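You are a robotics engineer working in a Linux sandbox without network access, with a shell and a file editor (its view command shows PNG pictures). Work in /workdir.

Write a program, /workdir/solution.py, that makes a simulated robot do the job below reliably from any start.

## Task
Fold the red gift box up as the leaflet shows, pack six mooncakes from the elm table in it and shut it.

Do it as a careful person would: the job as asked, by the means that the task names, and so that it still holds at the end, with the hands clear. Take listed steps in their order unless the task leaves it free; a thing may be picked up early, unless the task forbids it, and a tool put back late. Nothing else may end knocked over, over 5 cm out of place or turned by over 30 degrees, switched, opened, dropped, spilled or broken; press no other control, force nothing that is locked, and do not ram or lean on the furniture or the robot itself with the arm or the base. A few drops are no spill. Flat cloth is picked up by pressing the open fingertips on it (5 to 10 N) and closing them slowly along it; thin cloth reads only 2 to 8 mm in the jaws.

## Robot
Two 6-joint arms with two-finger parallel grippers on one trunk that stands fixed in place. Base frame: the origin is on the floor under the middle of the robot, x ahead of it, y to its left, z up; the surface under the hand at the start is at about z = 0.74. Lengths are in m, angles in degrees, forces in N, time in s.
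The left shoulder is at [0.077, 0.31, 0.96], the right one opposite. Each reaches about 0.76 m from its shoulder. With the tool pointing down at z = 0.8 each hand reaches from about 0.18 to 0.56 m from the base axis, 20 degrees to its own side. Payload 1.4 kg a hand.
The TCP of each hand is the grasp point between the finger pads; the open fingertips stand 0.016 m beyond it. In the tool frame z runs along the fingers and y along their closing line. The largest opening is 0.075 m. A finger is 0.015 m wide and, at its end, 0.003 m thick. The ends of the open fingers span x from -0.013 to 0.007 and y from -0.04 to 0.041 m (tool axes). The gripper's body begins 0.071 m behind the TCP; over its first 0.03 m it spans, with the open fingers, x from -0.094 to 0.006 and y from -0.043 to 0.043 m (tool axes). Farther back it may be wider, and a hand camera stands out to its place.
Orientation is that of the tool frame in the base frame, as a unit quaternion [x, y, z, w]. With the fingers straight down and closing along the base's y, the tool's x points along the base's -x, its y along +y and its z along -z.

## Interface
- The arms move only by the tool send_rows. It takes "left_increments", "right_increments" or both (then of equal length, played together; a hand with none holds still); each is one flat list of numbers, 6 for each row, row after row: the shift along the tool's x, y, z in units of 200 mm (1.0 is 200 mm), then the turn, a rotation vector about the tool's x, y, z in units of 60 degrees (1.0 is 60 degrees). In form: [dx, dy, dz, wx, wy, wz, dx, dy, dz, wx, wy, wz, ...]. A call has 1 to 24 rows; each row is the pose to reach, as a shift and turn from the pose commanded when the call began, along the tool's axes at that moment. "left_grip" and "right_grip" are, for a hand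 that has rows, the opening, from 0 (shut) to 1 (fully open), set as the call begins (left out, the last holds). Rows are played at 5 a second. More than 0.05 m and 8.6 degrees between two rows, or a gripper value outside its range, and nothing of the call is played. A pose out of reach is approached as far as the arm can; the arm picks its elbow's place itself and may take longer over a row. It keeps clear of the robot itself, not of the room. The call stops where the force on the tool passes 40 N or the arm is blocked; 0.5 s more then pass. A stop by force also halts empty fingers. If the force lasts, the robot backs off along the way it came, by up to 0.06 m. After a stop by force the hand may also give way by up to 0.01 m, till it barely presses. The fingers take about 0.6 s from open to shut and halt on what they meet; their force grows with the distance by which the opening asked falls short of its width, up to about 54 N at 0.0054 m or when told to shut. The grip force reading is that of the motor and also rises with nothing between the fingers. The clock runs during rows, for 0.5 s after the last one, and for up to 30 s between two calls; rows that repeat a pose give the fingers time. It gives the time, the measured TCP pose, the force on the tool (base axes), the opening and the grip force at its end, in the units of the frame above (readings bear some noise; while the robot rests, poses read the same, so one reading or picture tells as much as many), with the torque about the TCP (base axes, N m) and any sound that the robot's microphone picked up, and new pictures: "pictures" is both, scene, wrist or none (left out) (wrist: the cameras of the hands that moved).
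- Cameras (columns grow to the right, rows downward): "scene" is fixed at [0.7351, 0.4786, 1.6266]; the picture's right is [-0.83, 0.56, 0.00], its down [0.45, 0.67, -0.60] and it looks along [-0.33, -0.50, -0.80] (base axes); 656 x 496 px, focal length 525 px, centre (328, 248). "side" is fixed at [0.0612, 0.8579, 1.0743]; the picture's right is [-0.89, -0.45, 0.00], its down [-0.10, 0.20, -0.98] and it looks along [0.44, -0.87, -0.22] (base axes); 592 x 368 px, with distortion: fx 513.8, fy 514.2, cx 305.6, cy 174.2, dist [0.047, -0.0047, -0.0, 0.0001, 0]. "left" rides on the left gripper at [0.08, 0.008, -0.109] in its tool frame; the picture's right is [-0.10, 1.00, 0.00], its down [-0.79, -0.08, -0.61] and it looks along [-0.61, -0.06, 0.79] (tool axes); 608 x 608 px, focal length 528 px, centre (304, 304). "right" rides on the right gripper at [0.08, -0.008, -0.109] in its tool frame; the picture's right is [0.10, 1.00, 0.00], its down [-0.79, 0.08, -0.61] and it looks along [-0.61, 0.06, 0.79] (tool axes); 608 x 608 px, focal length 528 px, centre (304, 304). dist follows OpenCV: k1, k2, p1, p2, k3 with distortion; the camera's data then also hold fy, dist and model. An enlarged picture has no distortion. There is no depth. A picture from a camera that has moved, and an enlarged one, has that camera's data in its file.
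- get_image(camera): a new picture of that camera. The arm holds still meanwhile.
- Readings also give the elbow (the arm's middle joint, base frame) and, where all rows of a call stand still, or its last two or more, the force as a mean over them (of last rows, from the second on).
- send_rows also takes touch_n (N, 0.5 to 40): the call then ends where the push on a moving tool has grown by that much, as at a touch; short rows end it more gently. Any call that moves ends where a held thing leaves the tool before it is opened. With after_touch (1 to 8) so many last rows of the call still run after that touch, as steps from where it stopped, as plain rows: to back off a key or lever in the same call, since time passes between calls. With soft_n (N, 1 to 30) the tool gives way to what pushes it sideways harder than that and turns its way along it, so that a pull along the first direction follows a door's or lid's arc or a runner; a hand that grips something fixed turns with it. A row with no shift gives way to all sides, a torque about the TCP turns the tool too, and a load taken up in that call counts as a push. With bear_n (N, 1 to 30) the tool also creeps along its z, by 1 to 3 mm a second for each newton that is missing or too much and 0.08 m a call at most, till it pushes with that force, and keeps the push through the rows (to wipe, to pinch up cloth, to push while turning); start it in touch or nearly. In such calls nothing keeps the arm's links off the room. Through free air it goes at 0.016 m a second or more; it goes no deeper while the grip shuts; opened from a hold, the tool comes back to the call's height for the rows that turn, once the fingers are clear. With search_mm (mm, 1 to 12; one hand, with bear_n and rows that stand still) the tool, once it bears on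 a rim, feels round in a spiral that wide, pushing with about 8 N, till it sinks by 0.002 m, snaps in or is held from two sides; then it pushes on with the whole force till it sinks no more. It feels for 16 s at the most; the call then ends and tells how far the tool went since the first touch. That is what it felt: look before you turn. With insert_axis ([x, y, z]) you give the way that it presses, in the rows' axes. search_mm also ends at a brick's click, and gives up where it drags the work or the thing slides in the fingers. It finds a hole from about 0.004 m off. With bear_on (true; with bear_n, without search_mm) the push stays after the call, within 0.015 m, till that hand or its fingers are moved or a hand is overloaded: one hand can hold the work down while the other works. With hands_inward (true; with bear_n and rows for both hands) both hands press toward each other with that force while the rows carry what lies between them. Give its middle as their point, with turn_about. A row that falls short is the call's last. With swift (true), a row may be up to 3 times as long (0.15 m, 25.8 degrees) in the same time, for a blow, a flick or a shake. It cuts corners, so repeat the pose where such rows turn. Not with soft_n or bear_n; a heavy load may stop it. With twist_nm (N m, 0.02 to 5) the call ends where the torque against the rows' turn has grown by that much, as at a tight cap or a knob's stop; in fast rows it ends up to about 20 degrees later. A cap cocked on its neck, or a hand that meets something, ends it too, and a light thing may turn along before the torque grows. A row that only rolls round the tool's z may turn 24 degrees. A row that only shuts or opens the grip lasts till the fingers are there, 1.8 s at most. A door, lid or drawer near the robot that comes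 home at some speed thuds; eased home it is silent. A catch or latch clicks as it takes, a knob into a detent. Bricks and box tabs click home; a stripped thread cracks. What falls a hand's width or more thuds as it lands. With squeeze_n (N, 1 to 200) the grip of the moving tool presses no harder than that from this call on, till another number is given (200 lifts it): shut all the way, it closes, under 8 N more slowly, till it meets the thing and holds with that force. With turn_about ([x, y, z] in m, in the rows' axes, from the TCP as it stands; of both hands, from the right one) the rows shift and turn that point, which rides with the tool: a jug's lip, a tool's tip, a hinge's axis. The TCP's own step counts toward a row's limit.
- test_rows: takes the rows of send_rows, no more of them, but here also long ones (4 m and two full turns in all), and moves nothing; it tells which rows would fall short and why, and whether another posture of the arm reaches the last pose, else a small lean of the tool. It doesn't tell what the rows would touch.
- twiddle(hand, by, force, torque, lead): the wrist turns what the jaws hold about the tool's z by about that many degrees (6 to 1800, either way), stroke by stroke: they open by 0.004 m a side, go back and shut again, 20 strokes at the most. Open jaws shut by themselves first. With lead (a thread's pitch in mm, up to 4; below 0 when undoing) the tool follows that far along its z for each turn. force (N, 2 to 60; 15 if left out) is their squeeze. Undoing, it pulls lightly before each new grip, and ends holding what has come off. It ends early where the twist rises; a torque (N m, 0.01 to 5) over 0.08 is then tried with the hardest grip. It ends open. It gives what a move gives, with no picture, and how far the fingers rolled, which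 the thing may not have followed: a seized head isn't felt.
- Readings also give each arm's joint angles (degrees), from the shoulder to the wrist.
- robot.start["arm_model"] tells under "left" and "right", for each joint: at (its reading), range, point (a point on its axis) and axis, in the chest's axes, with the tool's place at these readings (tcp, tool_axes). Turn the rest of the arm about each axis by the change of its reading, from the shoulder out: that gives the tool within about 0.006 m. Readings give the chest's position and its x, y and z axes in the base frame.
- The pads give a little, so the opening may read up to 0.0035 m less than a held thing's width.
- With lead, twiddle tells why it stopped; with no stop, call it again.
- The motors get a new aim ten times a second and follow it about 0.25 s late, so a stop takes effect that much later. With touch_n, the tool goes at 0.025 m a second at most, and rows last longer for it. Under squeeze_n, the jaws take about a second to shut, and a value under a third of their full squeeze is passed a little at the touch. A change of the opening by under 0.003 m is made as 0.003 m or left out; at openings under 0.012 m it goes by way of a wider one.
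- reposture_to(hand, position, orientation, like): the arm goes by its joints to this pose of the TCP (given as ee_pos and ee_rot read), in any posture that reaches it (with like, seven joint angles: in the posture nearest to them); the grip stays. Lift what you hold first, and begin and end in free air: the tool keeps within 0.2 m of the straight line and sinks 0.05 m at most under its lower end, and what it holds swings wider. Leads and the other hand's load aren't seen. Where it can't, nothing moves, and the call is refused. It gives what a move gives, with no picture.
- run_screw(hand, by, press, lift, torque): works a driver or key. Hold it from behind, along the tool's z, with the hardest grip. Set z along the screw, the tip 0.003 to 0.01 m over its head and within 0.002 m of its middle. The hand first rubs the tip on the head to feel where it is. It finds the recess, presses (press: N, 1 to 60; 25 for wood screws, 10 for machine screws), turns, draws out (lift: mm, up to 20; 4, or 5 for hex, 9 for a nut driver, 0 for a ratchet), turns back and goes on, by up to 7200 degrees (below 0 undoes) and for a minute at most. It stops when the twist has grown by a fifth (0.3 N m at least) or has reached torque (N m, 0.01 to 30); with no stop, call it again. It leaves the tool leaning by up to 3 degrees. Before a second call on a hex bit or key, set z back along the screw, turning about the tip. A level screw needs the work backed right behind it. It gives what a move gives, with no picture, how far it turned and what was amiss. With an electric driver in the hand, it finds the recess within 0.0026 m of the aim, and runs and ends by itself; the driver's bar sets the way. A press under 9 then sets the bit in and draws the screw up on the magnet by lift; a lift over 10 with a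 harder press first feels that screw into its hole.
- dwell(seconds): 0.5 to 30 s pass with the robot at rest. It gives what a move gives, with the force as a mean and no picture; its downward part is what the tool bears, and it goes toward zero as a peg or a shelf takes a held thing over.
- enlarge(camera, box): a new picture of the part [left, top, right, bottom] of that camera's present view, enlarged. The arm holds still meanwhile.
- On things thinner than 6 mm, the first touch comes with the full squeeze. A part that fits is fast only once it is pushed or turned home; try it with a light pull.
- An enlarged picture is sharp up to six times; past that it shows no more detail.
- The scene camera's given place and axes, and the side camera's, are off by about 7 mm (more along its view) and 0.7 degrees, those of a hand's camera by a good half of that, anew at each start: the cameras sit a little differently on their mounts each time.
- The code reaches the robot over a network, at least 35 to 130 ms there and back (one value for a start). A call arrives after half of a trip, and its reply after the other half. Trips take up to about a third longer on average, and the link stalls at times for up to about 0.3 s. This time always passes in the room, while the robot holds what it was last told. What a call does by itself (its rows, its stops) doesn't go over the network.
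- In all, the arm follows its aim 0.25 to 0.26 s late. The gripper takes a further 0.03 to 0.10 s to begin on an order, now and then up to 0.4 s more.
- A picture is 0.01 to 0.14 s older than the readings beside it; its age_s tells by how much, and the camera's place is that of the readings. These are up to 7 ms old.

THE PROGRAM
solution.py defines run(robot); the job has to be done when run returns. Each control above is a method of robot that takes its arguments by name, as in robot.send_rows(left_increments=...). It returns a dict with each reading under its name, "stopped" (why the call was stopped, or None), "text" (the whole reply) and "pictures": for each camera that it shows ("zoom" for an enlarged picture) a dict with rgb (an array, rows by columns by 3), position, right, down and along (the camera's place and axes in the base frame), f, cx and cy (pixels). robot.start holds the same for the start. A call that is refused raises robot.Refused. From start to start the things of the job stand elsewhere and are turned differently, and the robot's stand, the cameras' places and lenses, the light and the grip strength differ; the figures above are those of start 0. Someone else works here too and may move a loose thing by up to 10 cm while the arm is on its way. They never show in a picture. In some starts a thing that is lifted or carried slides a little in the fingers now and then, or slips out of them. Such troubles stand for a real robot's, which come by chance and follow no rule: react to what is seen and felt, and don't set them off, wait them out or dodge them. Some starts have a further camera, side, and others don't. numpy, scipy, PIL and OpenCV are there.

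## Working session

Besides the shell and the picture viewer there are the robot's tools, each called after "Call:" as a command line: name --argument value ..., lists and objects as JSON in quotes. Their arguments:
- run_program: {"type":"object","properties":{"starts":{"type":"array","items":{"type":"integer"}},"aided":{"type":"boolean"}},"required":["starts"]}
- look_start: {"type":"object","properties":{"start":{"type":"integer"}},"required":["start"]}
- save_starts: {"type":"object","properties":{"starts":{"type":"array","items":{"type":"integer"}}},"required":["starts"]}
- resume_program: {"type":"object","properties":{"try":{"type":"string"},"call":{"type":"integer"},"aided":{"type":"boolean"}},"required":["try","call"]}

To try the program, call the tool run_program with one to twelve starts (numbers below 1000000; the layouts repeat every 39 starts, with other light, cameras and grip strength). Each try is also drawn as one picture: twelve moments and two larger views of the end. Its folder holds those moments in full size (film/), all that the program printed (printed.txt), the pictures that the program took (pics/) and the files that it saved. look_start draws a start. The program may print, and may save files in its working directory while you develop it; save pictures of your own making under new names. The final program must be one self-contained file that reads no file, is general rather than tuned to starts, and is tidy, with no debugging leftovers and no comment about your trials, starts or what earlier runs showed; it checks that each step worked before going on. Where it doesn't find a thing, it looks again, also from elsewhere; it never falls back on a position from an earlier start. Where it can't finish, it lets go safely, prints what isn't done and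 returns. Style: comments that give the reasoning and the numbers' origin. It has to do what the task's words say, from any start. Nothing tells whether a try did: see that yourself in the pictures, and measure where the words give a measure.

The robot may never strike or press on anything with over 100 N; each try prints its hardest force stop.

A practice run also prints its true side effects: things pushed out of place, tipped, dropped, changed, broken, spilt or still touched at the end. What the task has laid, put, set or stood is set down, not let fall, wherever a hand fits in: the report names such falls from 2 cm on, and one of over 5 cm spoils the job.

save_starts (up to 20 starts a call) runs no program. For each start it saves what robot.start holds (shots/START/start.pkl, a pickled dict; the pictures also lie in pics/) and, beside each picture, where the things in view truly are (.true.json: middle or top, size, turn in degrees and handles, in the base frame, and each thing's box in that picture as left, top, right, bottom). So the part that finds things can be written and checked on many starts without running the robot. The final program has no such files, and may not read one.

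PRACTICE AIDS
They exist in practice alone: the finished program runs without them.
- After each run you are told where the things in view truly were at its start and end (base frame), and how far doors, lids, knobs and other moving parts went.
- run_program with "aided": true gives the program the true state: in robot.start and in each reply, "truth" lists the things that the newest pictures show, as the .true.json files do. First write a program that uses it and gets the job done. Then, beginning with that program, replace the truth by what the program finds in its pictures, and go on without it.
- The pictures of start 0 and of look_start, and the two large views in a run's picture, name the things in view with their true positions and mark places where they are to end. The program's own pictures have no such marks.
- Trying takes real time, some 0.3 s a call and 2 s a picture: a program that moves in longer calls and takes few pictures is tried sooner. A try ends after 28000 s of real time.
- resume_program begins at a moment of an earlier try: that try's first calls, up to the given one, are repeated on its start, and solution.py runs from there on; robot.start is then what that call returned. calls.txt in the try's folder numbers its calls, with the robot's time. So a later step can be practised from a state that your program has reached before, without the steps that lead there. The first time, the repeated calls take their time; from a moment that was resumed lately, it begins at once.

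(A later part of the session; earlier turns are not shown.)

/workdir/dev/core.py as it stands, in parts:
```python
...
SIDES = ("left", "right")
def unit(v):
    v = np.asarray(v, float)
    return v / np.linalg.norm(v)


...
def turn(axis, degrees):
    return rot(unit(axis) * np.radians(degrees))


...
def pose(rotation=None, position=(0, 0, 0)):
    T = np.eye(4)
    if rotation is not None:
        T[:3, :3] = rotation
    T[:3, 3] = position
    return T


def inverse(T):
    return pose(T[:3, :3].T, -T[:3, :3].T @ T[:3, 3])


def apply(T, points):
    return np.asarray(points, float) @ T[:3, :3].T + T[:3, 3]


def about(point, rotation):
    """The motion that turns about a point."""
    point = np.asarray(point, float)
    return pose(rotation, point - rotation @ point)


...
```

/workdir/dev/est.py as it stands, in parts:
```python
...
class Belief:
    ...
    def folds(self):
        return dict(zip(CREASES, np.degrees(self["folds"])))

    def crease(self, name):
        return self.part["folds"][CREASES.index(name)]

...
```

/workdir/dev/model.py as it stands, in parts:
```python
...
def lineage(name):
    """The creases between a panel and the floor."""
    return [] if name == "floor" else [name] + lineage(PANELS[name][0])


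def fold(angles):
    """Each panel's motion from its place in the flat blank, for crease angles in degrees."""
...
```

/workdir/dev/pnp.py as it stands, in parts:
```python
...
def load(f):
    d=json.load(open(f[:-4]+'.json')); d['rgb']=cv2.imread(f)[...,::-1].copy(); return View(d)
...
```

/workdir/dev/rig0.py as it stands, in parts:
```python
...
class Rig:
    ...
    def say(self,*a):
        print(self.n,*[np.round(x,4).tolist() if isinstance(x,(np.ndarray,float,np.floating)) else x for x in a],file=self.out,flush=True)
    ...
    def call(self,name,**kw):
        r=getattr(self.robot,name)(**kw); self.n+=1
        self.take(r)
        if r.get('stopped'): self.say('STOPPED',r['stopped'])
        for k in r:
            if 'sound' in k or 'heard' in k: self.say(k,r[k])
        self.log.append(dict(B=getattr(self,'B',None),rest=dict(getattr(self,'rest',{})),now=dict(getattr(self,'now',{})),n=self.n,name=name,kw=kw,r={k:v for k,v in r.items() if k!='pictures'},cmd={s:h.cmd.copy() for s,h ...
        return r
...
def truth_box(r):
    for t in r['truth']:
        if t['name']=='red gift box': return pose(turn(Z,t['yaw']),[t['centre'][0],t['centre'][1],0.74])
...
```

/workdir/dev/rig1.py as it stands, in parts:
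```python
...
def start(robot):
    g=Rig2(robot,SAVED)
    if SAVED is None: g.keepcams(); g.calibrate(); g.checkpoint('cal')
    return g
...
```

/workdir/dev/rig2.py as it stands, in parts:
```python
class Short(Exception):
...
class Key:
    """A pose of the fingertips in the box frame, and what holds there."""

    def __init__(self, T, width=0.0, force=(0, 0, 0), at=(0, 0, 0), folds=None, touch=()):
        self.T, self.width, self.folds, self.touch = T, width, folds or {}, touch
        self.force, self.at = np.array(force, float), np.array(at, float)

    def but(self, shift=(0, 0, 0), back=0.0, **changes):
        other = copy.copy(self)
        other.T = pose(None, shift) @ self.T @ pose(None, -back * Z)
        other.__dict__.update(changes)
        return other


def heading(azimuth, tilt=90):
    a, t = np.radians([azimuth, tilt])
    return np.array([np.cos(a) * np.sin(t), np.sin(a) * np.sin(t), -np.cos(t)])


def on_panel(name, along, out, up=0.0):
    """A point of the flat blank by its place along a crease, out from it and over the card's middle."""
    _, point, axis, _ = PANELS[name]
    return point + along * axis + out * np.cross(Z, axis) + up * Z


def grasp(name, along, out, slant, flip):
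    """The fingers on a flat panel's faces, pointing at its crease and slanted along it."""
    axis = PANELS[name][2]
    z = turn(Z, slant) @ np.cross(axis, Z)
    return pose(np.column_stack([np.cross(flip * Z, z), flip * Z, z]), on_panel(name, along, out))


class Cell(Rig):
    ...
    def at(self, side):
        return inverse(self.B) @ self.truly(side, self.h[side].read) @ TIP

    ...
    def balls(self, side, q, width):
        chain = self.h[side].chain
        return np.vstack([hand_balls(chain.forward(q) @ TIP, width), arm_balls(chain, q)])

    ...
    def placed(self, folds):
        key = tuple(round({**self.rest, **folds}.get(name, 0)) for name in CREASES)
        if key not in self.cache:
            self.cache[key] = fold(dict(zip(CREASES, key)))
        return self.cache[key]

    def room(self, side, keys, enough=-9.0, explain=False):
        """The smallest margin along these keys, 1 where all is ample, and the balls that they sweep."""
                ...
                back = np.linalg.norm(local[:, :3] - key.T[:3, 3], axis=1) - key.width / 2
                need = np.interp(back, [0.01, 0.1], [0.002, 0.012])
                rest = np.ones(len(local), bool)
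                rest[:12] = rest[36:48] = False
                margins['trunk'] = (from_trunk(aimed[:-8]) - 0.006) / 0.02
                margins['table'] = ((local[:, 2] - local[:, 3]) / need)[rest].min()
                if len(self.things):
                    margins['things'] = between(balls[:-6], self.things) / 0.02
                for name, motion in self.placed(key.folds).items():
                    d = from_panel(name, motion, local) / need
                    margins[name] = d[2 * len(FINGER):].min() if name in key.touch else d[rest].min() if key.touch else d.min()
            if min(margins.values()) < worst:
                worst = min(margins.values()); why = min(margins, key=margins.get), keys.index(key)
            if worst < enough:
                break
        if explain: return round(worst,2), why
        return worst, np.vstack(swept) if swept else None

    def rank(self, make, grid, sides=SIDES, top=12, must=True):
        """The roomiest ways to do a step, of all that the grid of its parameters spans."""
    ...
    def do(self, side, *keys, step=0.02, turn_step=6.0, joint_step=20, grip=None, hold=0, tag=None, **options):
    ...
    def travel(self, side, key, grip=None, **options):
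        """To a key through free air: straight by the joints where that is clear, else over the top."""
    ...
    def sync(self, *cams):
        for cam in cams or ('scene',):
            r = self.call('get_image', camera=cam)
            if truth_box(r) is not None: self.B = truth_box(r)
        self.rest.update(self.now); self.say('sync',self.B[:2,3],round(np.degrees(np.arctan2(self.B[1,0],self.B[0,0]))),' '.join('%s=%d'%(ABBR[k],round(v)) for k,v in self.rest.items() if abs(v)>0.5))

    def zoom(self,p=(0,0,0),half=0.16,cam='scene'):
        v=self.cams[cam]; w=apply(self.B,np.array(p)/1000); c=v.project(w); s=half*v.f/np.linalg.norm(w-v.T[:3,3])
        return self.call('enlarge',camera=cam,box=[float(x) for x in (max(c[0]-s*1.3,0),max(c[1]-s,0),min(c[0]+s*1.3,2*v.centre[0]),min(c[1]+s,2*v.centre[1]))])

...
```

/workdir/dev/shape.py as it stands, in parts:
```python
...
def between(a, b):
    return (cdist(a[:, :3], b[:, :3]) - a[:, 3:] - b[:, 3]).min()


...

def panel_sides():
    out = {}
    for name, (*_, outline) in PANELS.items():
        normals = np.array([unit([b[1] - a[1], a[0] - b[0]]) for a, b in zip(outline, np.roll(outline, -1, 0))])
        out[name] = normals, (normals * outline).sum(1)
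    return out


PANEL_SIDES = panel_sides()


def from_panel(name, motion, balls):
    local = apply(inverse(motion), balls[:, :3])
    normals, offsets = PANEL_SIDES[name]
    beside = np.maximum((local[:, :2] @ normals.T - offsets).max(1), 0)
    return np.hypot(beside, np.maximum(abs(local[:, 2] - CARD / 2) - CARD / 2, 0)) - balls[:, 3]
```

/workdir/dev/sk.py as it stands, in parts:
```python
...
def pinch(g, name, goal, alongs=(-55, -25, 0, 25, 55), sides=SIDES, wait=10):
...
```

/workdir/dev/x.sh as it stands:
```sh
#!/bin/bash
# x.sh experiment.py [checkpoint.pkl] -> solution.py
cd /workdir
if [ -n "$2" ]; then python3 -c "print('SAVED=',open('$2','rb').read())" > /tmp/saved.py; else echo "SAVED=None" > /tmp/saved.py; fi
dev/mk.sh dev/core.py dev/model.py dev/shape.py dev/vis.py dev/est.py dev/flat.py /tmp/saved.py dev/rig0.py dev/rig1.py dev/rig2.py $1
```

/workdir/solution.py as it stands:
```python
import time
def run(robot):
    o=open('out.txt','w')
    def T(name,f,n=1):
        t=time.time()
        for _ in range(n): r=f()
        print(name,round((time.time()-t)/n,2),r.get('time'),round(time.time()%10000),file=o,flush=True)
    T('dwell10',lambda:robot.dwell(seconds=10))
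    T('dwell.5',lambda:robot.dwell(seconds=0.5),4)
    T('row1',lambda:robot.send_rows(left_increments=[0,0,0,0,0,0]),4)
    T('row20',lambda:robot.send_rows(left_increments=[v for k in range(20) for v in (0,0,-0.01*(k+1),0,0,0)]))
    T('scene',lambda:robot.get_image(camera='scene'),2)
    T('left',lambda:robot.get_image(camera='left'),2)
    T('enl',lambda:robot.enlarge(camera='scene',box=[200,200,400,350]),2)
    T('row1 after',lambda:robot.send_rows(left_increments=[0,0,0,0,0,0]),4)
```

View /workdir/start0/pics/000_scene.png

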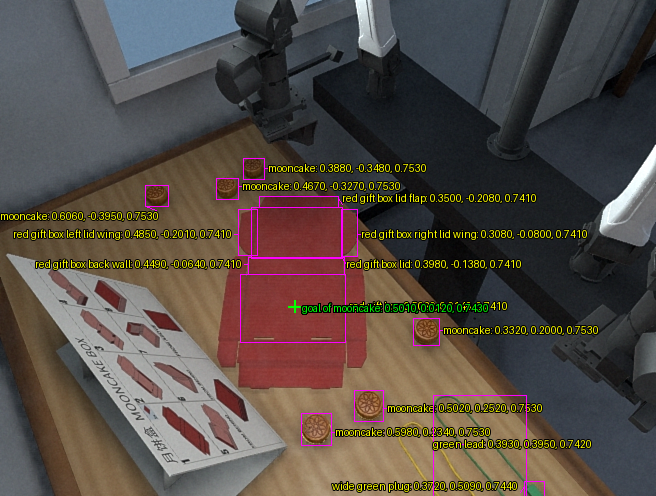

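```bash
cd /workdir
python3 - <<'E'
import json,glob,pickle
for n in range(39):
    t=json.load(open(glob.glob('shots/%d/pics/*scene.true.json'%n)[0]))
    th=t if isinstance(t,list) else t.get('things',t)
    if n==0: print([ (x['name'],list(x.keys())) for x in th][:4])
    b=[x for x in th if x['name']=='red gift box'][0]
    print(n,b['centre'][:2],round(b['yaw']%360),[tuple(round(v,2) for v in x['centre'][:2]) for x in th if x['name']=='mooncake'])
E
ls runs | tail -5; cat dev/top.py dev/tab.py dev/leaf.py
```

```text
[('red gift box', ['name', 'centre', 'size', 'yaw', 'tilt', 'foot_top_z', 'box']), ('mooncake', ['name', 'centre', 'size', 'yaw', 'tilt', 'foot_top_z', 'box']), ('red gift box inside', ['name', 'top', 'size', 'yaw']), ('mooncake', ['name', 'centre', 'size', 'yaw', 'tilt', 'foot_top_z', 'box'])]
0 [0.502, 0.014] 146 [(0.61, -0.4), (0.5, 0.25), (0.33, 0.2), (0.47, -0.33), (0.6, 0.23), (0.39, -0.35)]
1 [0.494, 0.066] 203 [(0.68, 0.34), (0.53, 0.29), (0.38, 0.31), (0.54, -0.28), (0.66, -0.29), (0.38, -0.23)]
2 [0.461, -0.022] 195 [(0.47, -0.37), (0.38, -0.34), (0.5, 0.23), (0.38, 0.24), (0.58, 0.17), (0.57, -0.36)]
3 [0.36, -0.035] 192 [(0.4, -0.41), (0.27, -0.36), (0.48, -0.39), (0.27, 0.19), (0.35, 0.2), (0.53, 0.18)]
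4 [0.331, -0.004] 210 [(0.46, 0.24), (0.39, -0.39), (0.32, 0.23), (0.32, -0.4), (0.26, -0.25), (0.39, 0.26)]
5 [0.489, 0.034] 177 [(0.38, 0.28), (0.51, 0.3), (0.55, -0.31), (0.46, -0.31), (0.59, 0.32), (0.67, -0.32)]
6 [0.43, 0.036] 190 [(0.39, -0.34), (0.48, -0.32), (0.34, 0.27), (0.6, 0.17), (0.56, 0.28), (0.64, -0.19)]
7 [0.37, -0.085] 154 [(0.37, 0.16), (0.45, 0.21), (0.46, 0.13), (0.47, -0.46), (0.45, -0.37), (0.34, -0.44)]
8 [0.482, 0.062] 169 [(0.74, -0.26), (0.55, -0.26), (0.47, -0.26), (0.72, 0.33), (0.56, 0.32), (0.45, 0.29)]
9 [0.477, 0.024] 179 [(0.51, -0.31), (0.61, -0.33), (0.6, 0.31), (0.36, 0.27), (0.42, -0.32), (0.46, 0.27)]
10 [0.489, 0.051] 187 [(0.41, -0.32), (0.39, 0.3), (0.34, 0.23), (0.61, 0.28), (0.5, -0.35), (0.59, -0.29)]
11 [0.477, 0.005] 157 [(0.53, 0.26), (0.7, 0.16), (0.44, 0.26), (0.54, -0.37), (0.4, -0.36), (0.58, -0.26)]
12 [0.515, 0.106] 152 [(0.48, 0.34), (0.75, -0.2), (0.45, -0.26), (0.59, 0.34), (0.55, -0.26), (0.68, 0.34)]
13 [0.387, 0.036] 153 [(0.44, -0.3), (0.35, -0.31), (0.35, 0.26), (0.48, -0.18), (0.54, 0.27), (0.46, 0.3)]
14 [0.503, 0.068] 170 [(0.57, -0.28), (0.43, -0.34), (0.6, 0.27), (0.35, -0.3), (0.41, 0.28), (0.51, 0.3)]
15 [0.428, -0.104] 146 [(0.55, -0.41), (0.56, 0.12), (0.34, 0.16), (0.48, 0.17), (0.52, -0.33), (0.43, -0.44)]
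16 [0.449, 0.01] 182 [(0.6, -0.35), (0.34, 0.26), (0.36, -0.34), (0.44, 0.31), (0.47, -0.34), (0.47, 0.22)]
17 [0.432, 0.096] 183 [(0.49, 0.36), (0.6, 0.34), (0.4, 0.34), (0.41, -0.29), (0.66, -0.17), (0.47, -0.3)]
18 [0.445, 0.029] 150 [(0.51, 0.27), (0.66, -0.36), (0.47, -0.33), (0.39, 0.24), (0.38, -0.33), (0.66, 0.19)]
19 [0.465, 0.111] 160 [(0.27, 0.29), (0.55, -0.23), (0.36, -0.23), (0.65, 0.26), (0.43, 0.35), (0.45, -0.27)]
20 [0.531, 0.03] 147 [(0.48, -0.31), (0.47, 0.25), (0.4, 0.25), (0.67, 0.27), (0.37, -0.28), (0.65, -0.31)]
21 [0.465, 0.026] 207 [(0.44, -0.3), (0.34, 0.25), (0.61, -0.34), (0.6, 0.22), (0.43, 0.29), (0.34, -0.3)]
22 [0.468, 0.003] 204 [(0.56, 0.23), (0.48, 0.27), (0.6, -0.33), (0.48, -0.34), (0.36, 0.23), (0.39, -0.29)]
23 [0.395, 0.015] 182 [(0.54, 0.2), (0.43, -0.33), (0.36, 0.24), (0.46, 0.29), (0.34, -0.34), (0.6, -0.28)]
24 [0.481, -0.014] 181 [(0.63, 0.23), (0.53, -0.38), (0.64, -0.39), (0.44, -0.36), (0.46, 0.23), (0.55, 0.23)]
25 [0.469, 0.035] 146 [(0.42, 0.25), (0.49, -0.28), (0.57, 0.23), (0.42, -0.34), (0.59, -0.23), (0.5, 0.31)]
26 [0.404, -0.036] 175 [(0.62, 0.14), (0.4, -0.39), (0.5, -0.37), (0.34, 0.21), (0.68, -0.29), (0.43, 0.21)]
27 [0.49, 0.047] 194 [(0.34, 0.29), (0.48, 0.29), (0.39, -0.3), (0.35, -0.18), (0.62, 0.3), (0.5, -0.36)]
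28 [0.421, -0.016] 186 [(0.41, 0.25), (0.42, -0.39), (0.31, 0.23), (0.51, 0.22), (0.31, -0.33), (0.65, -0.26)]
29 [0.413, -0.005] 156 [(0.39, -0.4), (0.49, 0.24), (0.57, 0.27), (0.56, -0.35), (0.32, 0.21), (0.46, -0.32)]
30 [0.402, -0.026] 150 [(0.27, 0.15), (0.64, -0.33), (0.54, 0.17), (0.41, -0.34), (0.5, -0.23), (0.45, 0.23)]
31 [0.428, 0.052] 197 [(0.63, -0.26), (0.5, -0.31), (0.5, 0.32), (0.6, 0.27), (0.37, 0.28), (0.42, -0.34)]
32 [0.422, 0.037] 181 [(0.49, -0.3), (0.64, -0.2), (0.5, 0.29), (0.64, 0.14), (0.41, -0.31), (0.35, 0.27)]
33 [0.413, -0.03] 152 [(0.56, -0.27), (0.57, -0.37), (0.35, -0.39), (0.6, 0.21), (0.41, 0.2), (0.27, 0.18)]
34 [0.401, 0.068] 192 [(0.46, 0.28), (0.47, -0.28), (0.21, 0.23), (0.33, -0.34), (0.34, 0.31), (0.23, -0.18)]
35 [0.393, -0.033] 178 [(0.4, 0.21), (0.51, -0.39), (0.43, -0.39), (0.32, -0.39), (0.51, 0.27), (0.28, 0.23)]
36 [0.538, 0.086] 196 [(0.46, -0.25), (0.55, -0.26), (0.68, -0.25), (0.54, 0.34), (0.66, 0.3), (0.44, 0.29)]
37 [0.417, 0.031] 203 [(0.37, -0.32), (0.42, 0.32), (0.58, 0.3), (0.55, -0.32), (0.45, -0.32), (0.32, 0.25)]
38 [0.367, 0.003] 187 [(0.32, -0.38), (0.55, -0.32), (0.44, 0.26), (0.52, 0.22), (0.45, -0.36), (0.28, 0.23)]
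044_start32
045_start32
045_start33
045_start34
045_start35
exec(open('/workdir/dev/pnp.py').read().split("if __name__")[0])
ims=[]
for s in map(int,sys.argv[1:]):
    v=load(f'shots/{s}/pics/000_scene.png')
    xs=np.arange(0.95,0.05,-0.0025);ys=np.arange(0.5,-0.5,-0.0025)
    G=np.stack([*np.meshgrid(xs,ys,indexing='ij'),np.full((len(xs),len(ys)),0.74)],-1)
    p=v.project(G).astype(np.float32)
    im=cv2.remap(v.rgb[...,::-1],p[...,0],p[...,1],cv2.INTER_LINEAR); im=np.clip(im*1.3,0,255).astype(np.uint8)
    for x in np.arange(.1,.95,.1): r=int((0.95-x)/0.0025);im[r,::4]=255;cv2.putText(im,'%.1f'%x,(0,r),0,.35,(0,255,255))
    im[::4,200]=255;cv2.putText(im,str(s),(370,15),0,.6,(0,255,0));ims.append(im)
cv2.imwrite('view/a.png',np.vstack([np.hstack(ims[i:i+5]) for i in range(0,len(ims),5)]))
import json,glob,pickle
import numpy as np
for s in range(40):
    th={}
    cakes=set()
    for f in glob.glob(f'shots/{s}/pics/*.true.json'):
        for t in json.load(open(f))['things']:
            if t['name']=='mooncake': cakes.add(tuple(t['centre'][:2])); cs=t['size']
            else: th[t['name']]=t
    st=pickle.load(open(f'shots/{s}/start.pkl','rb'))
    b=th['red gift box']
    print(s,b['centre'],b['size'],b['yaw'],th['red gift box inside']['size'],len(cakes),cs,list(st['pictures'].keys())[3:],np.round(st['pictures']['scene']['position'],2),st['pictures']['scene']['f'],st['pictures']['scene']['rgb'].shape[:2],st['pictures']['left']['f'],st['pictures']['left']['rgb'].shape[:2])
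    print('     ',sorted(cakes), [k for k in th if 'gift' not in k])
import json,glob,cv2,numpy as np
base=json.load(open('runs/004_start1/pics/000_scene.json'))
# leaflet corners in zoom 001 of run 003 (box 20,60,300,350)
z=json.load(open('runs/003_start1/pics/001_zoom.json'))
print(z)
def K(c): return np.array([[c['f'],0,c['cx']],[0,c['f'],c['cy']],[0,0,1]])
src=np.array([[62,190],[342,26],[469,252],[261,473]],np.float32)
W,H=2000,1500
Hm=cv2.getPerspectiveTransform(src,np.array([[0,0],[W,0],[W,H],[0,H]],np.float32))
out=cv2.warpPerspective(cv2.imread('runs/003_start1/pics/001_zoom.png'),Hm,(W,H))
def R(c): return np.array([c['right'],c['down'],c['along']])
for f in sorted(glob.glob('runs/004_start1/pics/*zoom.png')):
    c=json.load(open(f[:-4]+'.json'))
    im=cv2.imread(f)
    M=Hm@K(z)@R(z)@R(c).T@np.linalg.inv(K(c))
    w=cv2.warpPerspective(im,M,(W,H),flags=cv2.INTER_CUBIC); m=cv2.warpPerspective(np.ones(im.shape[:2],np.uint8),M,(W,H))
    m=cv2.erode(m,np.ones((9,9)))
    out[m>0]=w[m>0]
cv2.imwrite('view/a.png',np.clip(out[150:1150]*1.6,0,255).astype(np.uint8))
```

```bash
cd /workdir; cp dev/sk.py dev/sk_pinch.py; python3 - <<'E'
import re
s=open('dev/rig2.py').read()
s=s.replace("""at=(0, 0, 0), folds=None, touch=()):
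        self.T, self.width, self.folds, self.touch = T, width, folds or {}, touch""","""at=(0, 0, 0), folds=None, touch=(), floor=np.eye(4)):
        self.T, self.width, self.folds, self.touch, self.floor = T, width, folds or {}, touch, floor""")
s=s.replace("""                for name, motion in self.placed(key.folds).items():
                    d = from_panel(name, motion, local) / need
""","""                spaces = from_panels(key.floor @ self.placed(key.folds), local) / need
                for name, d in zip(NAMES, spaces):
""")
s=s.replace("self.cache[key] = fold(dict(zip(CREASES, key)))","self.cache[key] = np.array(list(fold(dict(zip(CREASES, key))).values()))")
open('dev/rig2.py','w').write(s)
s=open('dev/shape.py').read()
s=s[:s.index('def panel_sides')]+'''def panel_sides():
    """Each panel as eight half planes (normal x, normal y, offset)."""
    out = []
    for *_, outline in PANELS.values():
        normals = np.array([unit([b[1] - a[1], a[0] - b[0]]) for a, b in zip(outline, np.roll(outline, -1, 0))])
        out.append(np.resize(np.column_stack([normals, (normals * outline).sum(1)]), (8, 3)))
    return np.array(out)


PANEL_SIDES = panel_sides()


def from_panels(motions, balls):
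    """The distance of each ball from each panel."""
    local = (balls[:, :3] - motions[:, None, :3, 3]) @ motions[:, :3, :3]
    beside = (PANEL_SIDES[..., :2] @ local[..., :2].transpose(0, 2, 1) - PANEL_SIDES[..., 2:]).max(1)
    return np.hypot(np.maximum(beside, 0), np.maximum(abs(local[..., 2] - CARD / 2) - CARD / 2, 0)) - balls[:, 3]
'''
open('dev/shape.py','w').write(s)
E
cat > dev/sk.py <<'E'


LENGTH = {"side": 0.041, "inner": 0.0401, "flap": 0.0325, "wing": 0.033}
FLAT = np.eye(4)


def kind(name):
    return name if isinstance(name, str) else name[0]


def tipped(s, tilt, pivot):
    """The floor's motion that raises side s, about a line on the table under the other side."""
    return about([-s * pivot, 0, 0], turn(-s * Y, tilt))


class Bite:
    """A way for the jaws to take a panel: where along its crease, how slanted, and which way round."""

    def __init__(self, name, along, slant, flip):
        self.name, self.along, self.slant, self.flip = name, along, slant, flip
        self.axis, self.length = PANELS[name][2], LENGTH.get(kind(name))
        self.touch = tuple(lineage(name)[:2]) + ("floor",)[:len(lineage(name)) == 1]

    def motion(self, folds, floor):
        return floor @ fold(folds)[self.name]

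    def held(self, folds, out, floor=FLAT, width=0.004, force=0 * Z):
        T = self.motion(folds, floor) @ grasp(self.name, self.along, out, self.slant, self.flip)
        return Key(T, width, force, folds=folds, touch=self.touch, floor=floor)

    def under(self, folds, slope, width, depth, floor=FLAT, force=0 * Z):
        """The outer finger against the free edge, the fingers' plane at a slope to the table."""
        edge = apply(self.motion(folds, floor), on_panel(self.name, self.along, self.length, -CARD / 2))
        R = turn(self.axis, slope)
        axes = R @ grasp(self.name, 0, 0, self.slant, self.flip)[:3, :3]
        # A slanted finger stands on a corner of its end.
        depth = depth - 0.004 * abs(np.sin(np.radians(self.slant)))
        tip = edge - depth * R @ np.cross(Z, self.axis)
        return Key(pose(axes, tip + R @ Z * width / 2), width, force, -self.flip * Y * width / 2, folds, self.touch, floor)


def side_lift(bite, tilt, lean, pivot, folds=lambda tilt: {}, push=4.0):
    """Land beside a side's edge, tip the blank up by it and get the finger under it."""
    s, keys = bite.name[1], []
    for share in (0, 0, 1 / 3, 2 / 3, 1):
        floor = tipped(s, share * tilt, pivot)
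        slope = 83 - (lean - 7) * share ** 2
        keys.append(bite.under(folds(share * tilt), slope, 0.07 - 0.03 * share, 0.0, floor, -s * push * floor[:3, 0]))
    keys[0] = keys[0].but(s * 0.012 * X, force=-6 * Z)
    keys[1] = keys[1].but(force=keys[1].force - 4 * Z)
    return [keys[0].but(0.05 * Z, force=0 * Z)] + keys


def side_pinch(bite, tilt, lean, pivot, folds=lambda tilt: {}, out=0.017):
    """The pose in which the shut jaws have the side, with the blank tipped a little farther."""
    s = bite.name[1]
    edge = apply(tipped(s, tilt, pivot), [s * 0.1375, 0, 0])

    def key(t):
        return bite.held({**folds(t), bite.name: 90 - lean - t}, out, tipped(s, t, pivot))

    return min(map(key, np.arange(tilt - 12, tilt + 12, 1.0)),
               key=lambda k: abs(k.T[:3, 1] @ (k.T[:3, 3] - edge)))


def pressing(g, side, point, tilt, swing, roll, force, states=(({}, FLAT),)):
    """A shut hand bearing on the flat card or the table, leaning back toward its own shoulder."""
    out = point - apply(inverse(g.B), g.h[side].chain.point[0])
    azimuth = np.degrees(np.arctan2(out[1], out[0])) + swing
    R = aim(heading(azimuth, tilt), -heading(azimuth + roll))
    T = pose(R, point + 0.004 * Z * np.hypot(*R[2, :2]))
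    return [Key(T, 0, force, folds=folds, touch=("floor", ("side", 1), ("side", -1)), floor=floor) for folds, floor in states]


def land(g, side, key, tag=None):
    free = key.but(force=0 * Z)
    g.do(side, free.but((0, 0, 0.005)), free.but((0, 0, -0.008)), key, step=0.012, joint_step=3, tag=tag)
E
cat > dev/off.py <<'E'
# offline Cell for reach studies
import pickle,sys,time
SAVED=None
for f in 'core model shape vis est flat rig0 rig1 rig2 sk'.split(): exec(open('/workdir/dev/%s.py'%f).read())
class R_: pass
def offline(n=32):
    r=R_(); r.start=pickle.load(open('/workdir/shots/%d/start.pkl'%n,'rb'))
    import os; os.chdir('/tmp'); g=Cell(r); os.chdir('/workdir'); g.cache={}; g.rest={}; g.things=np.zeros((0,4)); g.b=Belief(); g.out=sys.stdout
    return g
def place(g,x,y,yaw): g.B=pose(turn(Z,yaw),[x,y,.74])
E
cat > /tmp/t.py <<'E'
exec(open('/workdir/dev/off.py').read())
g=offline()
SL=[0,-20,20,-35,35,-50,50]
def near(tl,along,slant,flip):
    b=Bite(('side',1),along,slant,flip); tilt,lean=tl
    k=side_lift(b,tilt,lean,0.1375)
    return [k[2],k[-1],k[3],b.held({b.name:90-min(lean,25)},0.017)]
def far(tl,along,slant,flip):
    b=Bite(('side',-1),along,slant,flip); tilt,lean=tl
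    k=side_lift(b,tilt,lean,0.0964,lambda t:{('side',1):80+t})
    return [k[2],k[-1],b.held({b.name:135,('side',1):80},0.017)]
t=time.time()
for x in (.33,.38,.43,.48,.53):
  for yaw in (150,180,205):
    place(g,x,0.02,yaw); o=[]
    for mk,tl in ((near,[(12,36),(24,24),(36,12)]),(far,[(42,6),(50,0)])):
      for side in SIDES:
        f=g.rank(mk,[tl,[-.05,0,.05],SL,[1,-1]],[side],top=2,must=False)
        o.append('%s %.2f %s %s'%(side[0],f[0][0],f[0][2],g.room(side,f[0][3],explain=True)[1]) if f else side[0]+' none')
    print(x,yaw,' | '.join(o))
print(time.time()-t)
E
python3 /tmp/t.py
```

```text
0.33 150 l 0.73 [(36, 12), -0.05, -20, -1] ('joints', 3) | r 0.24 [(36, 12), 0, 0, -1] ('trunk', 0) | l 1.13 [(50, 0), 0.05, 20, 1] ('joints', 1) | r 1.20 [(42, 6), 0, -20, 1] ('joints', 2)
0.33 180 l -0.03 [(36, 12), 0.05, 20, 1] ('trunk', 3) | r -0.03 [(36, 12), -0.05, -20, -1] ('trunk', 3) | l 1.17 [(50, 0), 0.05, 20, -1] ('joints', 2) | r 1.16 [(50, 0), 0, -20, 1] ('joints', 2)
0.33 205 l 0.51 [(36, 12), -0.05, 0, 1] (('back ear', 1), 3) | r 0.72 [(36, 12), 0, 20, 1] ('joints', 2) | l 1.18 [(42, 6), 0.05, 20, -1] (('back ear', -1), 2) | r 1.13 [(50, 0), 0, -35, 1] (('side', 1), 2)
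0.38 150 l 1.14 [(36, 12), 0, 0, 1] ('joints', 3) | r 1.18 [(36, 12), 0.05, 20, -1] (('front ear', 1), 3) | l none | r 1.20 [(42, 6), 0, -20, 1] ('joints', 1)
0.38 180 l 1.20 [(36, 12), 0, 0, 1] ('joints', 1) | r 1.20 [(36, 12), -0.05, 0, -1] ('joints', 3) | l 1.14 [(50, 0), 0, 20, -1] ('joints', 1) | r 1.16 [(42, 6), 0, -35, 1] ('joints', 2)
0.38 205 l 1.18 [(36, 12), -0.05, -20, 1] (('back ear', 1), 3) | r 1.15 [(36, 12), -0.05, 0, -1] ('joints', 3) | l 1.19 [(42, 6), 0, 20, -1] ('joints', 2) | r none
0.43 150 l 1.17 [(36, 12), 0, 0, 1] ('joints', 3) | r 1.20 [(12, 36), 0, 20, -1] ('trunk', 1) | l none | r 1.20 [(42, 6), 0, -35, 1] ('joints', 2)
0.43 180 l 1.20 [(24, 24), 0, 0, 1] ('joints', 3) | r 1.20 [(24, 24), 0, 0, -1] ('trunk', 3) | l 0.97 [(42, 6), 0, 35, -1] ('joints', 0) | r 0.43 [(42, 6), 0.05, -35, 1] (('back ear', -1), 2)
0.43 205 l 1.20 [(12, 36), 0, 0, 1] ('joints', 0) | r 1.20 [(36, 12), 0, 0, -1] ('joints', 3) | l 1.17 [(42, 6), 0, 35, -1] ('joints', 2) | r none
0.48 150 l 1.20 [(36, 12), 0, 0, 1] ('joints', 3) | r 1.20 [(12, 36), 0, 20, -1] ('joints', 0) | l none | r 1.17 [(50, 0), 0, -35, 1] ('joints', 0)
0.48 180 l 1.20 [(12, 36), 0, 0, 1] ('joints', 1) | r 1.20 [(12, 36), 0, 0, -1] ('joints', 0) | l none | r none
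0.48 205 l 1.20 [(12, 36), 0, -20, 1] ('joints', 1) | r 1.20 [(36, 12), -0.05, 0, -1] ('joints', 1) | l 1.16 [(42, 6), 0, 35, -1] ('joints', 0) | r none
0.53 150 l 1.20 [(36, 12), 0, 0, -1] ('joints', 1) | r 1.20 [(12, 36), 0, 20, -1] ('joints', 0) | l none | r 0.43 [(42, 6), 0.05, -35, 1] (('back ear', -1), 2)
0.53 180 l 1.20 [(12, 36), 0, 0, 1] ('joints', 1) | r 1.20 [(12, 36), -0.05, 0, -1] ('joints', 1) | l none | r none
0.53 205 l 1.20 [(12, 36), 0, -20, 1] ('joints', 1) | r 1.20 [(24, 24), -0.05, 0, -1] ('joints', 3) | l 0.45 [(42, 6), -0.05, 35, -1] (('front ear', -1), 2) | r none
62.19409418106079
```

```bash
cd /workdir; cat >> dev/sk.py <<'E'


SLANTS = [0, -20, 20, -35, 35, -50, 50]
ALONGS = [-0.045, 0, 0.045]
NEAR, FAR = ("side", 1), ("side", -1)
OVER = 133


def other(side):
    return SIDES[side == "left"]


def pair(first, second):
    """The roomiest two of two rankings that leave room between the arms as well."""
    best = None
    for a, b in itertools.product(first, second):
        if a[1] != b[1] and (best is None or min(a[0], b[0]) > best[0]):
            score = min(a[0], b[0], between(a[4], b[4]) / 0.07)
            if best is None or score > best[0]:
                best = score, a, b
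    return best or (-9, None, None)


def far_folds(tilt):
    return lambda t: {NEAR: OVER - tilt + t}


def plan_sides(g):
    def far(tl, *how):
        bite = Bite(FAR, *how)
        keys = side_lift(bite, *tl, 0.0964, far_folds(tl[0]))
        return [keys[2], keys[-1], bite.held({FAR: OVER, NEAR: 80}, 0.017), bite.held({FAR: 90, NEAR: 90}, 0.017)]

    def near(tl, *how):
        bite = Bite(NEAR, *how)
        keys = side_lift(bite, *tl, 0.1375)
        return [keys[2], keys[-1], keys[3]]

    def keep(*how):
        bite = Bite(NEAR, *how)
        return [bite.held({NEAR: OVER}, 0.017, tipped(-1, 46, 0.0964)), bite.held({NEAR: 87}, 0.017)]

    best = None
    for side in SIDES:
        fars = g.rank(far, [[(44, 6), (50, 0)], ALONGS, SLANTS, [1, -1]], [other(side)], must=False)
        keeps = g.rank(keep, [ALONGS, SLANTS[:5], [1, -1]], [side], top=30, must=False) if fars else []
        for k in keeps:
            nears = g.rank(lambda tl: near(tl, *k[2]), [[(14, 36), (25, 25), (36, 14)]], [side], must=False)
            score, _, f = pair([k], fars)
            if nears and (best is None or min(score, nears[0][0]) > best[0]):
                best = min(score, nears[0][0]), nears[0], k, f
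    if best is None: g.say('NOTHING'); raise Short()
    _, n, k, f = best
    states = [({}, FLAT), ({}, tipped(1, n[2][0][0] + 5, 0.1375))]
    stops = g.rank(lambda y, *v: pressing(g, f[1], np.array([-0.145, y, 0]), *v, 2 * X - 9 * Z, states),
                   [[-0.04, 0, 0.04], [5, 20, 35], [-35, 0, 35], [0, -90, 90]], [f[1]], top=30)
    score, _, stop = pair([n], stops)
    g.say('plan', best[0], score, n[1], n[2], k[2], f[2], stop[2])
    return n[1], n[2][0], Bite(NEAR, *k[2]), f[2][0], Bite(FAR, *f[2][1:]), stop[3][0]


def take_edge(g, side, keys, pinch):
    g.travel(side, keys[0])
    land(g, side, keys[1], 'landed')
    g.do(side, keys[2], step=0.008, joint_step=3, tag='touch')
    for key in keys[3:]:
        g.do(side, key, grip=key.width, step=0.012, turn_step=4, joint_step=5, tag='lift')
    g.zoom(half=0.2)
    g.do(side, pinch, grip=0, squeeze_n=200, step=0.008, hold=4, tag='pinch', pictures='wrist')


def let_go(g, side, key):
    g.do(side, key, grip=0.03, hold=2)
    g.do(side, key.but(0.06 * Z, back=0.02), step=0.03)


def sides(g):
    side, (tilt, lean), near, (far_tilt, far_lean), far, stop = plan_sides(g)
    second = other(side)
    g.travel(second, stop.but(0.05 * Z, force=0 * Z, touch=()))
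    land(g, second, stop, 'stop')
    pinch = side_pinch(near, tilt, lean, 0.1375)
    take_edge(g, side, side_lift(near, tilt, lean, 0.1375), pinch)
    g.do(second, stop.but(force=0 * Z), stop.but(0.07 * Z, force=0 * Z))
    keep = near.held({NEAR: OVER - far_tilt}, 0.017, force=-3 * Z)
    g.do(side, keep, tag='lowered'); g.sync()
    folds = far_folds(far_tilt)
    pinch = side_pinch(far, far_tilt, far_lean, 0.0964, folds)
    take_edge(g, second, side_lift(far, far_tilt, far_lean, 0.0964, folds), pinch)
    g.call('dwell', seconds=7)
    g.do(second, *[far.held({FAR: 90 - t}, 0.017, tipped(-1, t, 0.0964)) for t in (30, 15, 0)], tag='lowered'); g.sync()
    over = far.held({FAR: OVER}, 0.017, force=-3 * Z)
    side_key = Key(g.at(side))
    let_go(g, side, side_key)
    g.do(second, far.held({FAR: 110}, 0.017), over, tag='over'); g.zoom()
    g.call('dwell', seconds=8)
    g.do(second, far.held({FAR: 110}, 0.017), far.held({FAR: 82}, 0.017))
    let_go(g, second, far.held({FAR: 82}, 0.017)); g.sync()
E
cat > dev/e22.py <<'E'


def work(g):
    sides(g)
E
cat > /tmp/t.py <<'E'
exec(open('/workdir/dev/off.py').read())
for n in (32,23,35,29,37,31,13,6):
    g=offline(n)
    import json,glob
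    th=json.load(open(glob.glob('shots/%d/pics/*scene.true.json'%n)[0]))['things']
    g.B=truth_box({'truth':th}); g.things=np.array([[*t['centre'],0.027] for t in th if t['name']=='mooncake'])
    t=time.time(); plan_sides(g); print(n,time.time()-t)
E
python3 /tmp/t.py; dev/x.sh "dev/sk.py dev/e22.py"
```

```text
0 plan 0.9887 1.0119 right [(36, 14)] [-0.045, 35, -1] [(44, 6), -0.045, 35, -1] [-0.04, 20, -35, 90]
32 4.530261278152466
0 plan 0.9008 1.0516 right [(36, 14)] [-0.045, 35, -1] [(44, 6), -0.045, 35, -1] [-0.04, 20, -35, 0]
23 4.791996002197266
0 plan 0.9885 1.1053 left [(36, 14)] [0.045, -35, 1] [(44, 6), 0.045, -35, 1] [0.04, 5, 0, -90]
35 4.460018873214722
0 plan 0.9891 1.1529 left [(36, 14)] [0.045, -35, 1] [(44, 6), 0.045, -35, 1] [0.04, 20, 35, 0]
29 3.593014717102051
0 plan 0.9845 1.1641 right [(36, 14)] [-0.045, 35, -1] [(44, 6), -0.045, 35, -1] [-0.04, 20, -35, 0]
37 3.6750504970550537
0 plan 0.8897 1.1689 right [(36, 14)] [-0.045, 35, -1] [(44, 6), -0.045, 35, -1] [-0.04, 20, -35, 0]
31 3.2409467697143555
0 plan 0.801 1.1216 left [(36, 14)] [0, -20, -1] [(44, 6), 0.045, -35, 1] [0.04, 20, 35, 0]
13 3.732457160949707
0 plan 0.9891 1.1476 right [(36, 14)] [-0.045, 35, -1] [(44, 6), -0.045, 35, -1] [-0.04, 20, -35, 0]
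6 3.3601198196411133
```

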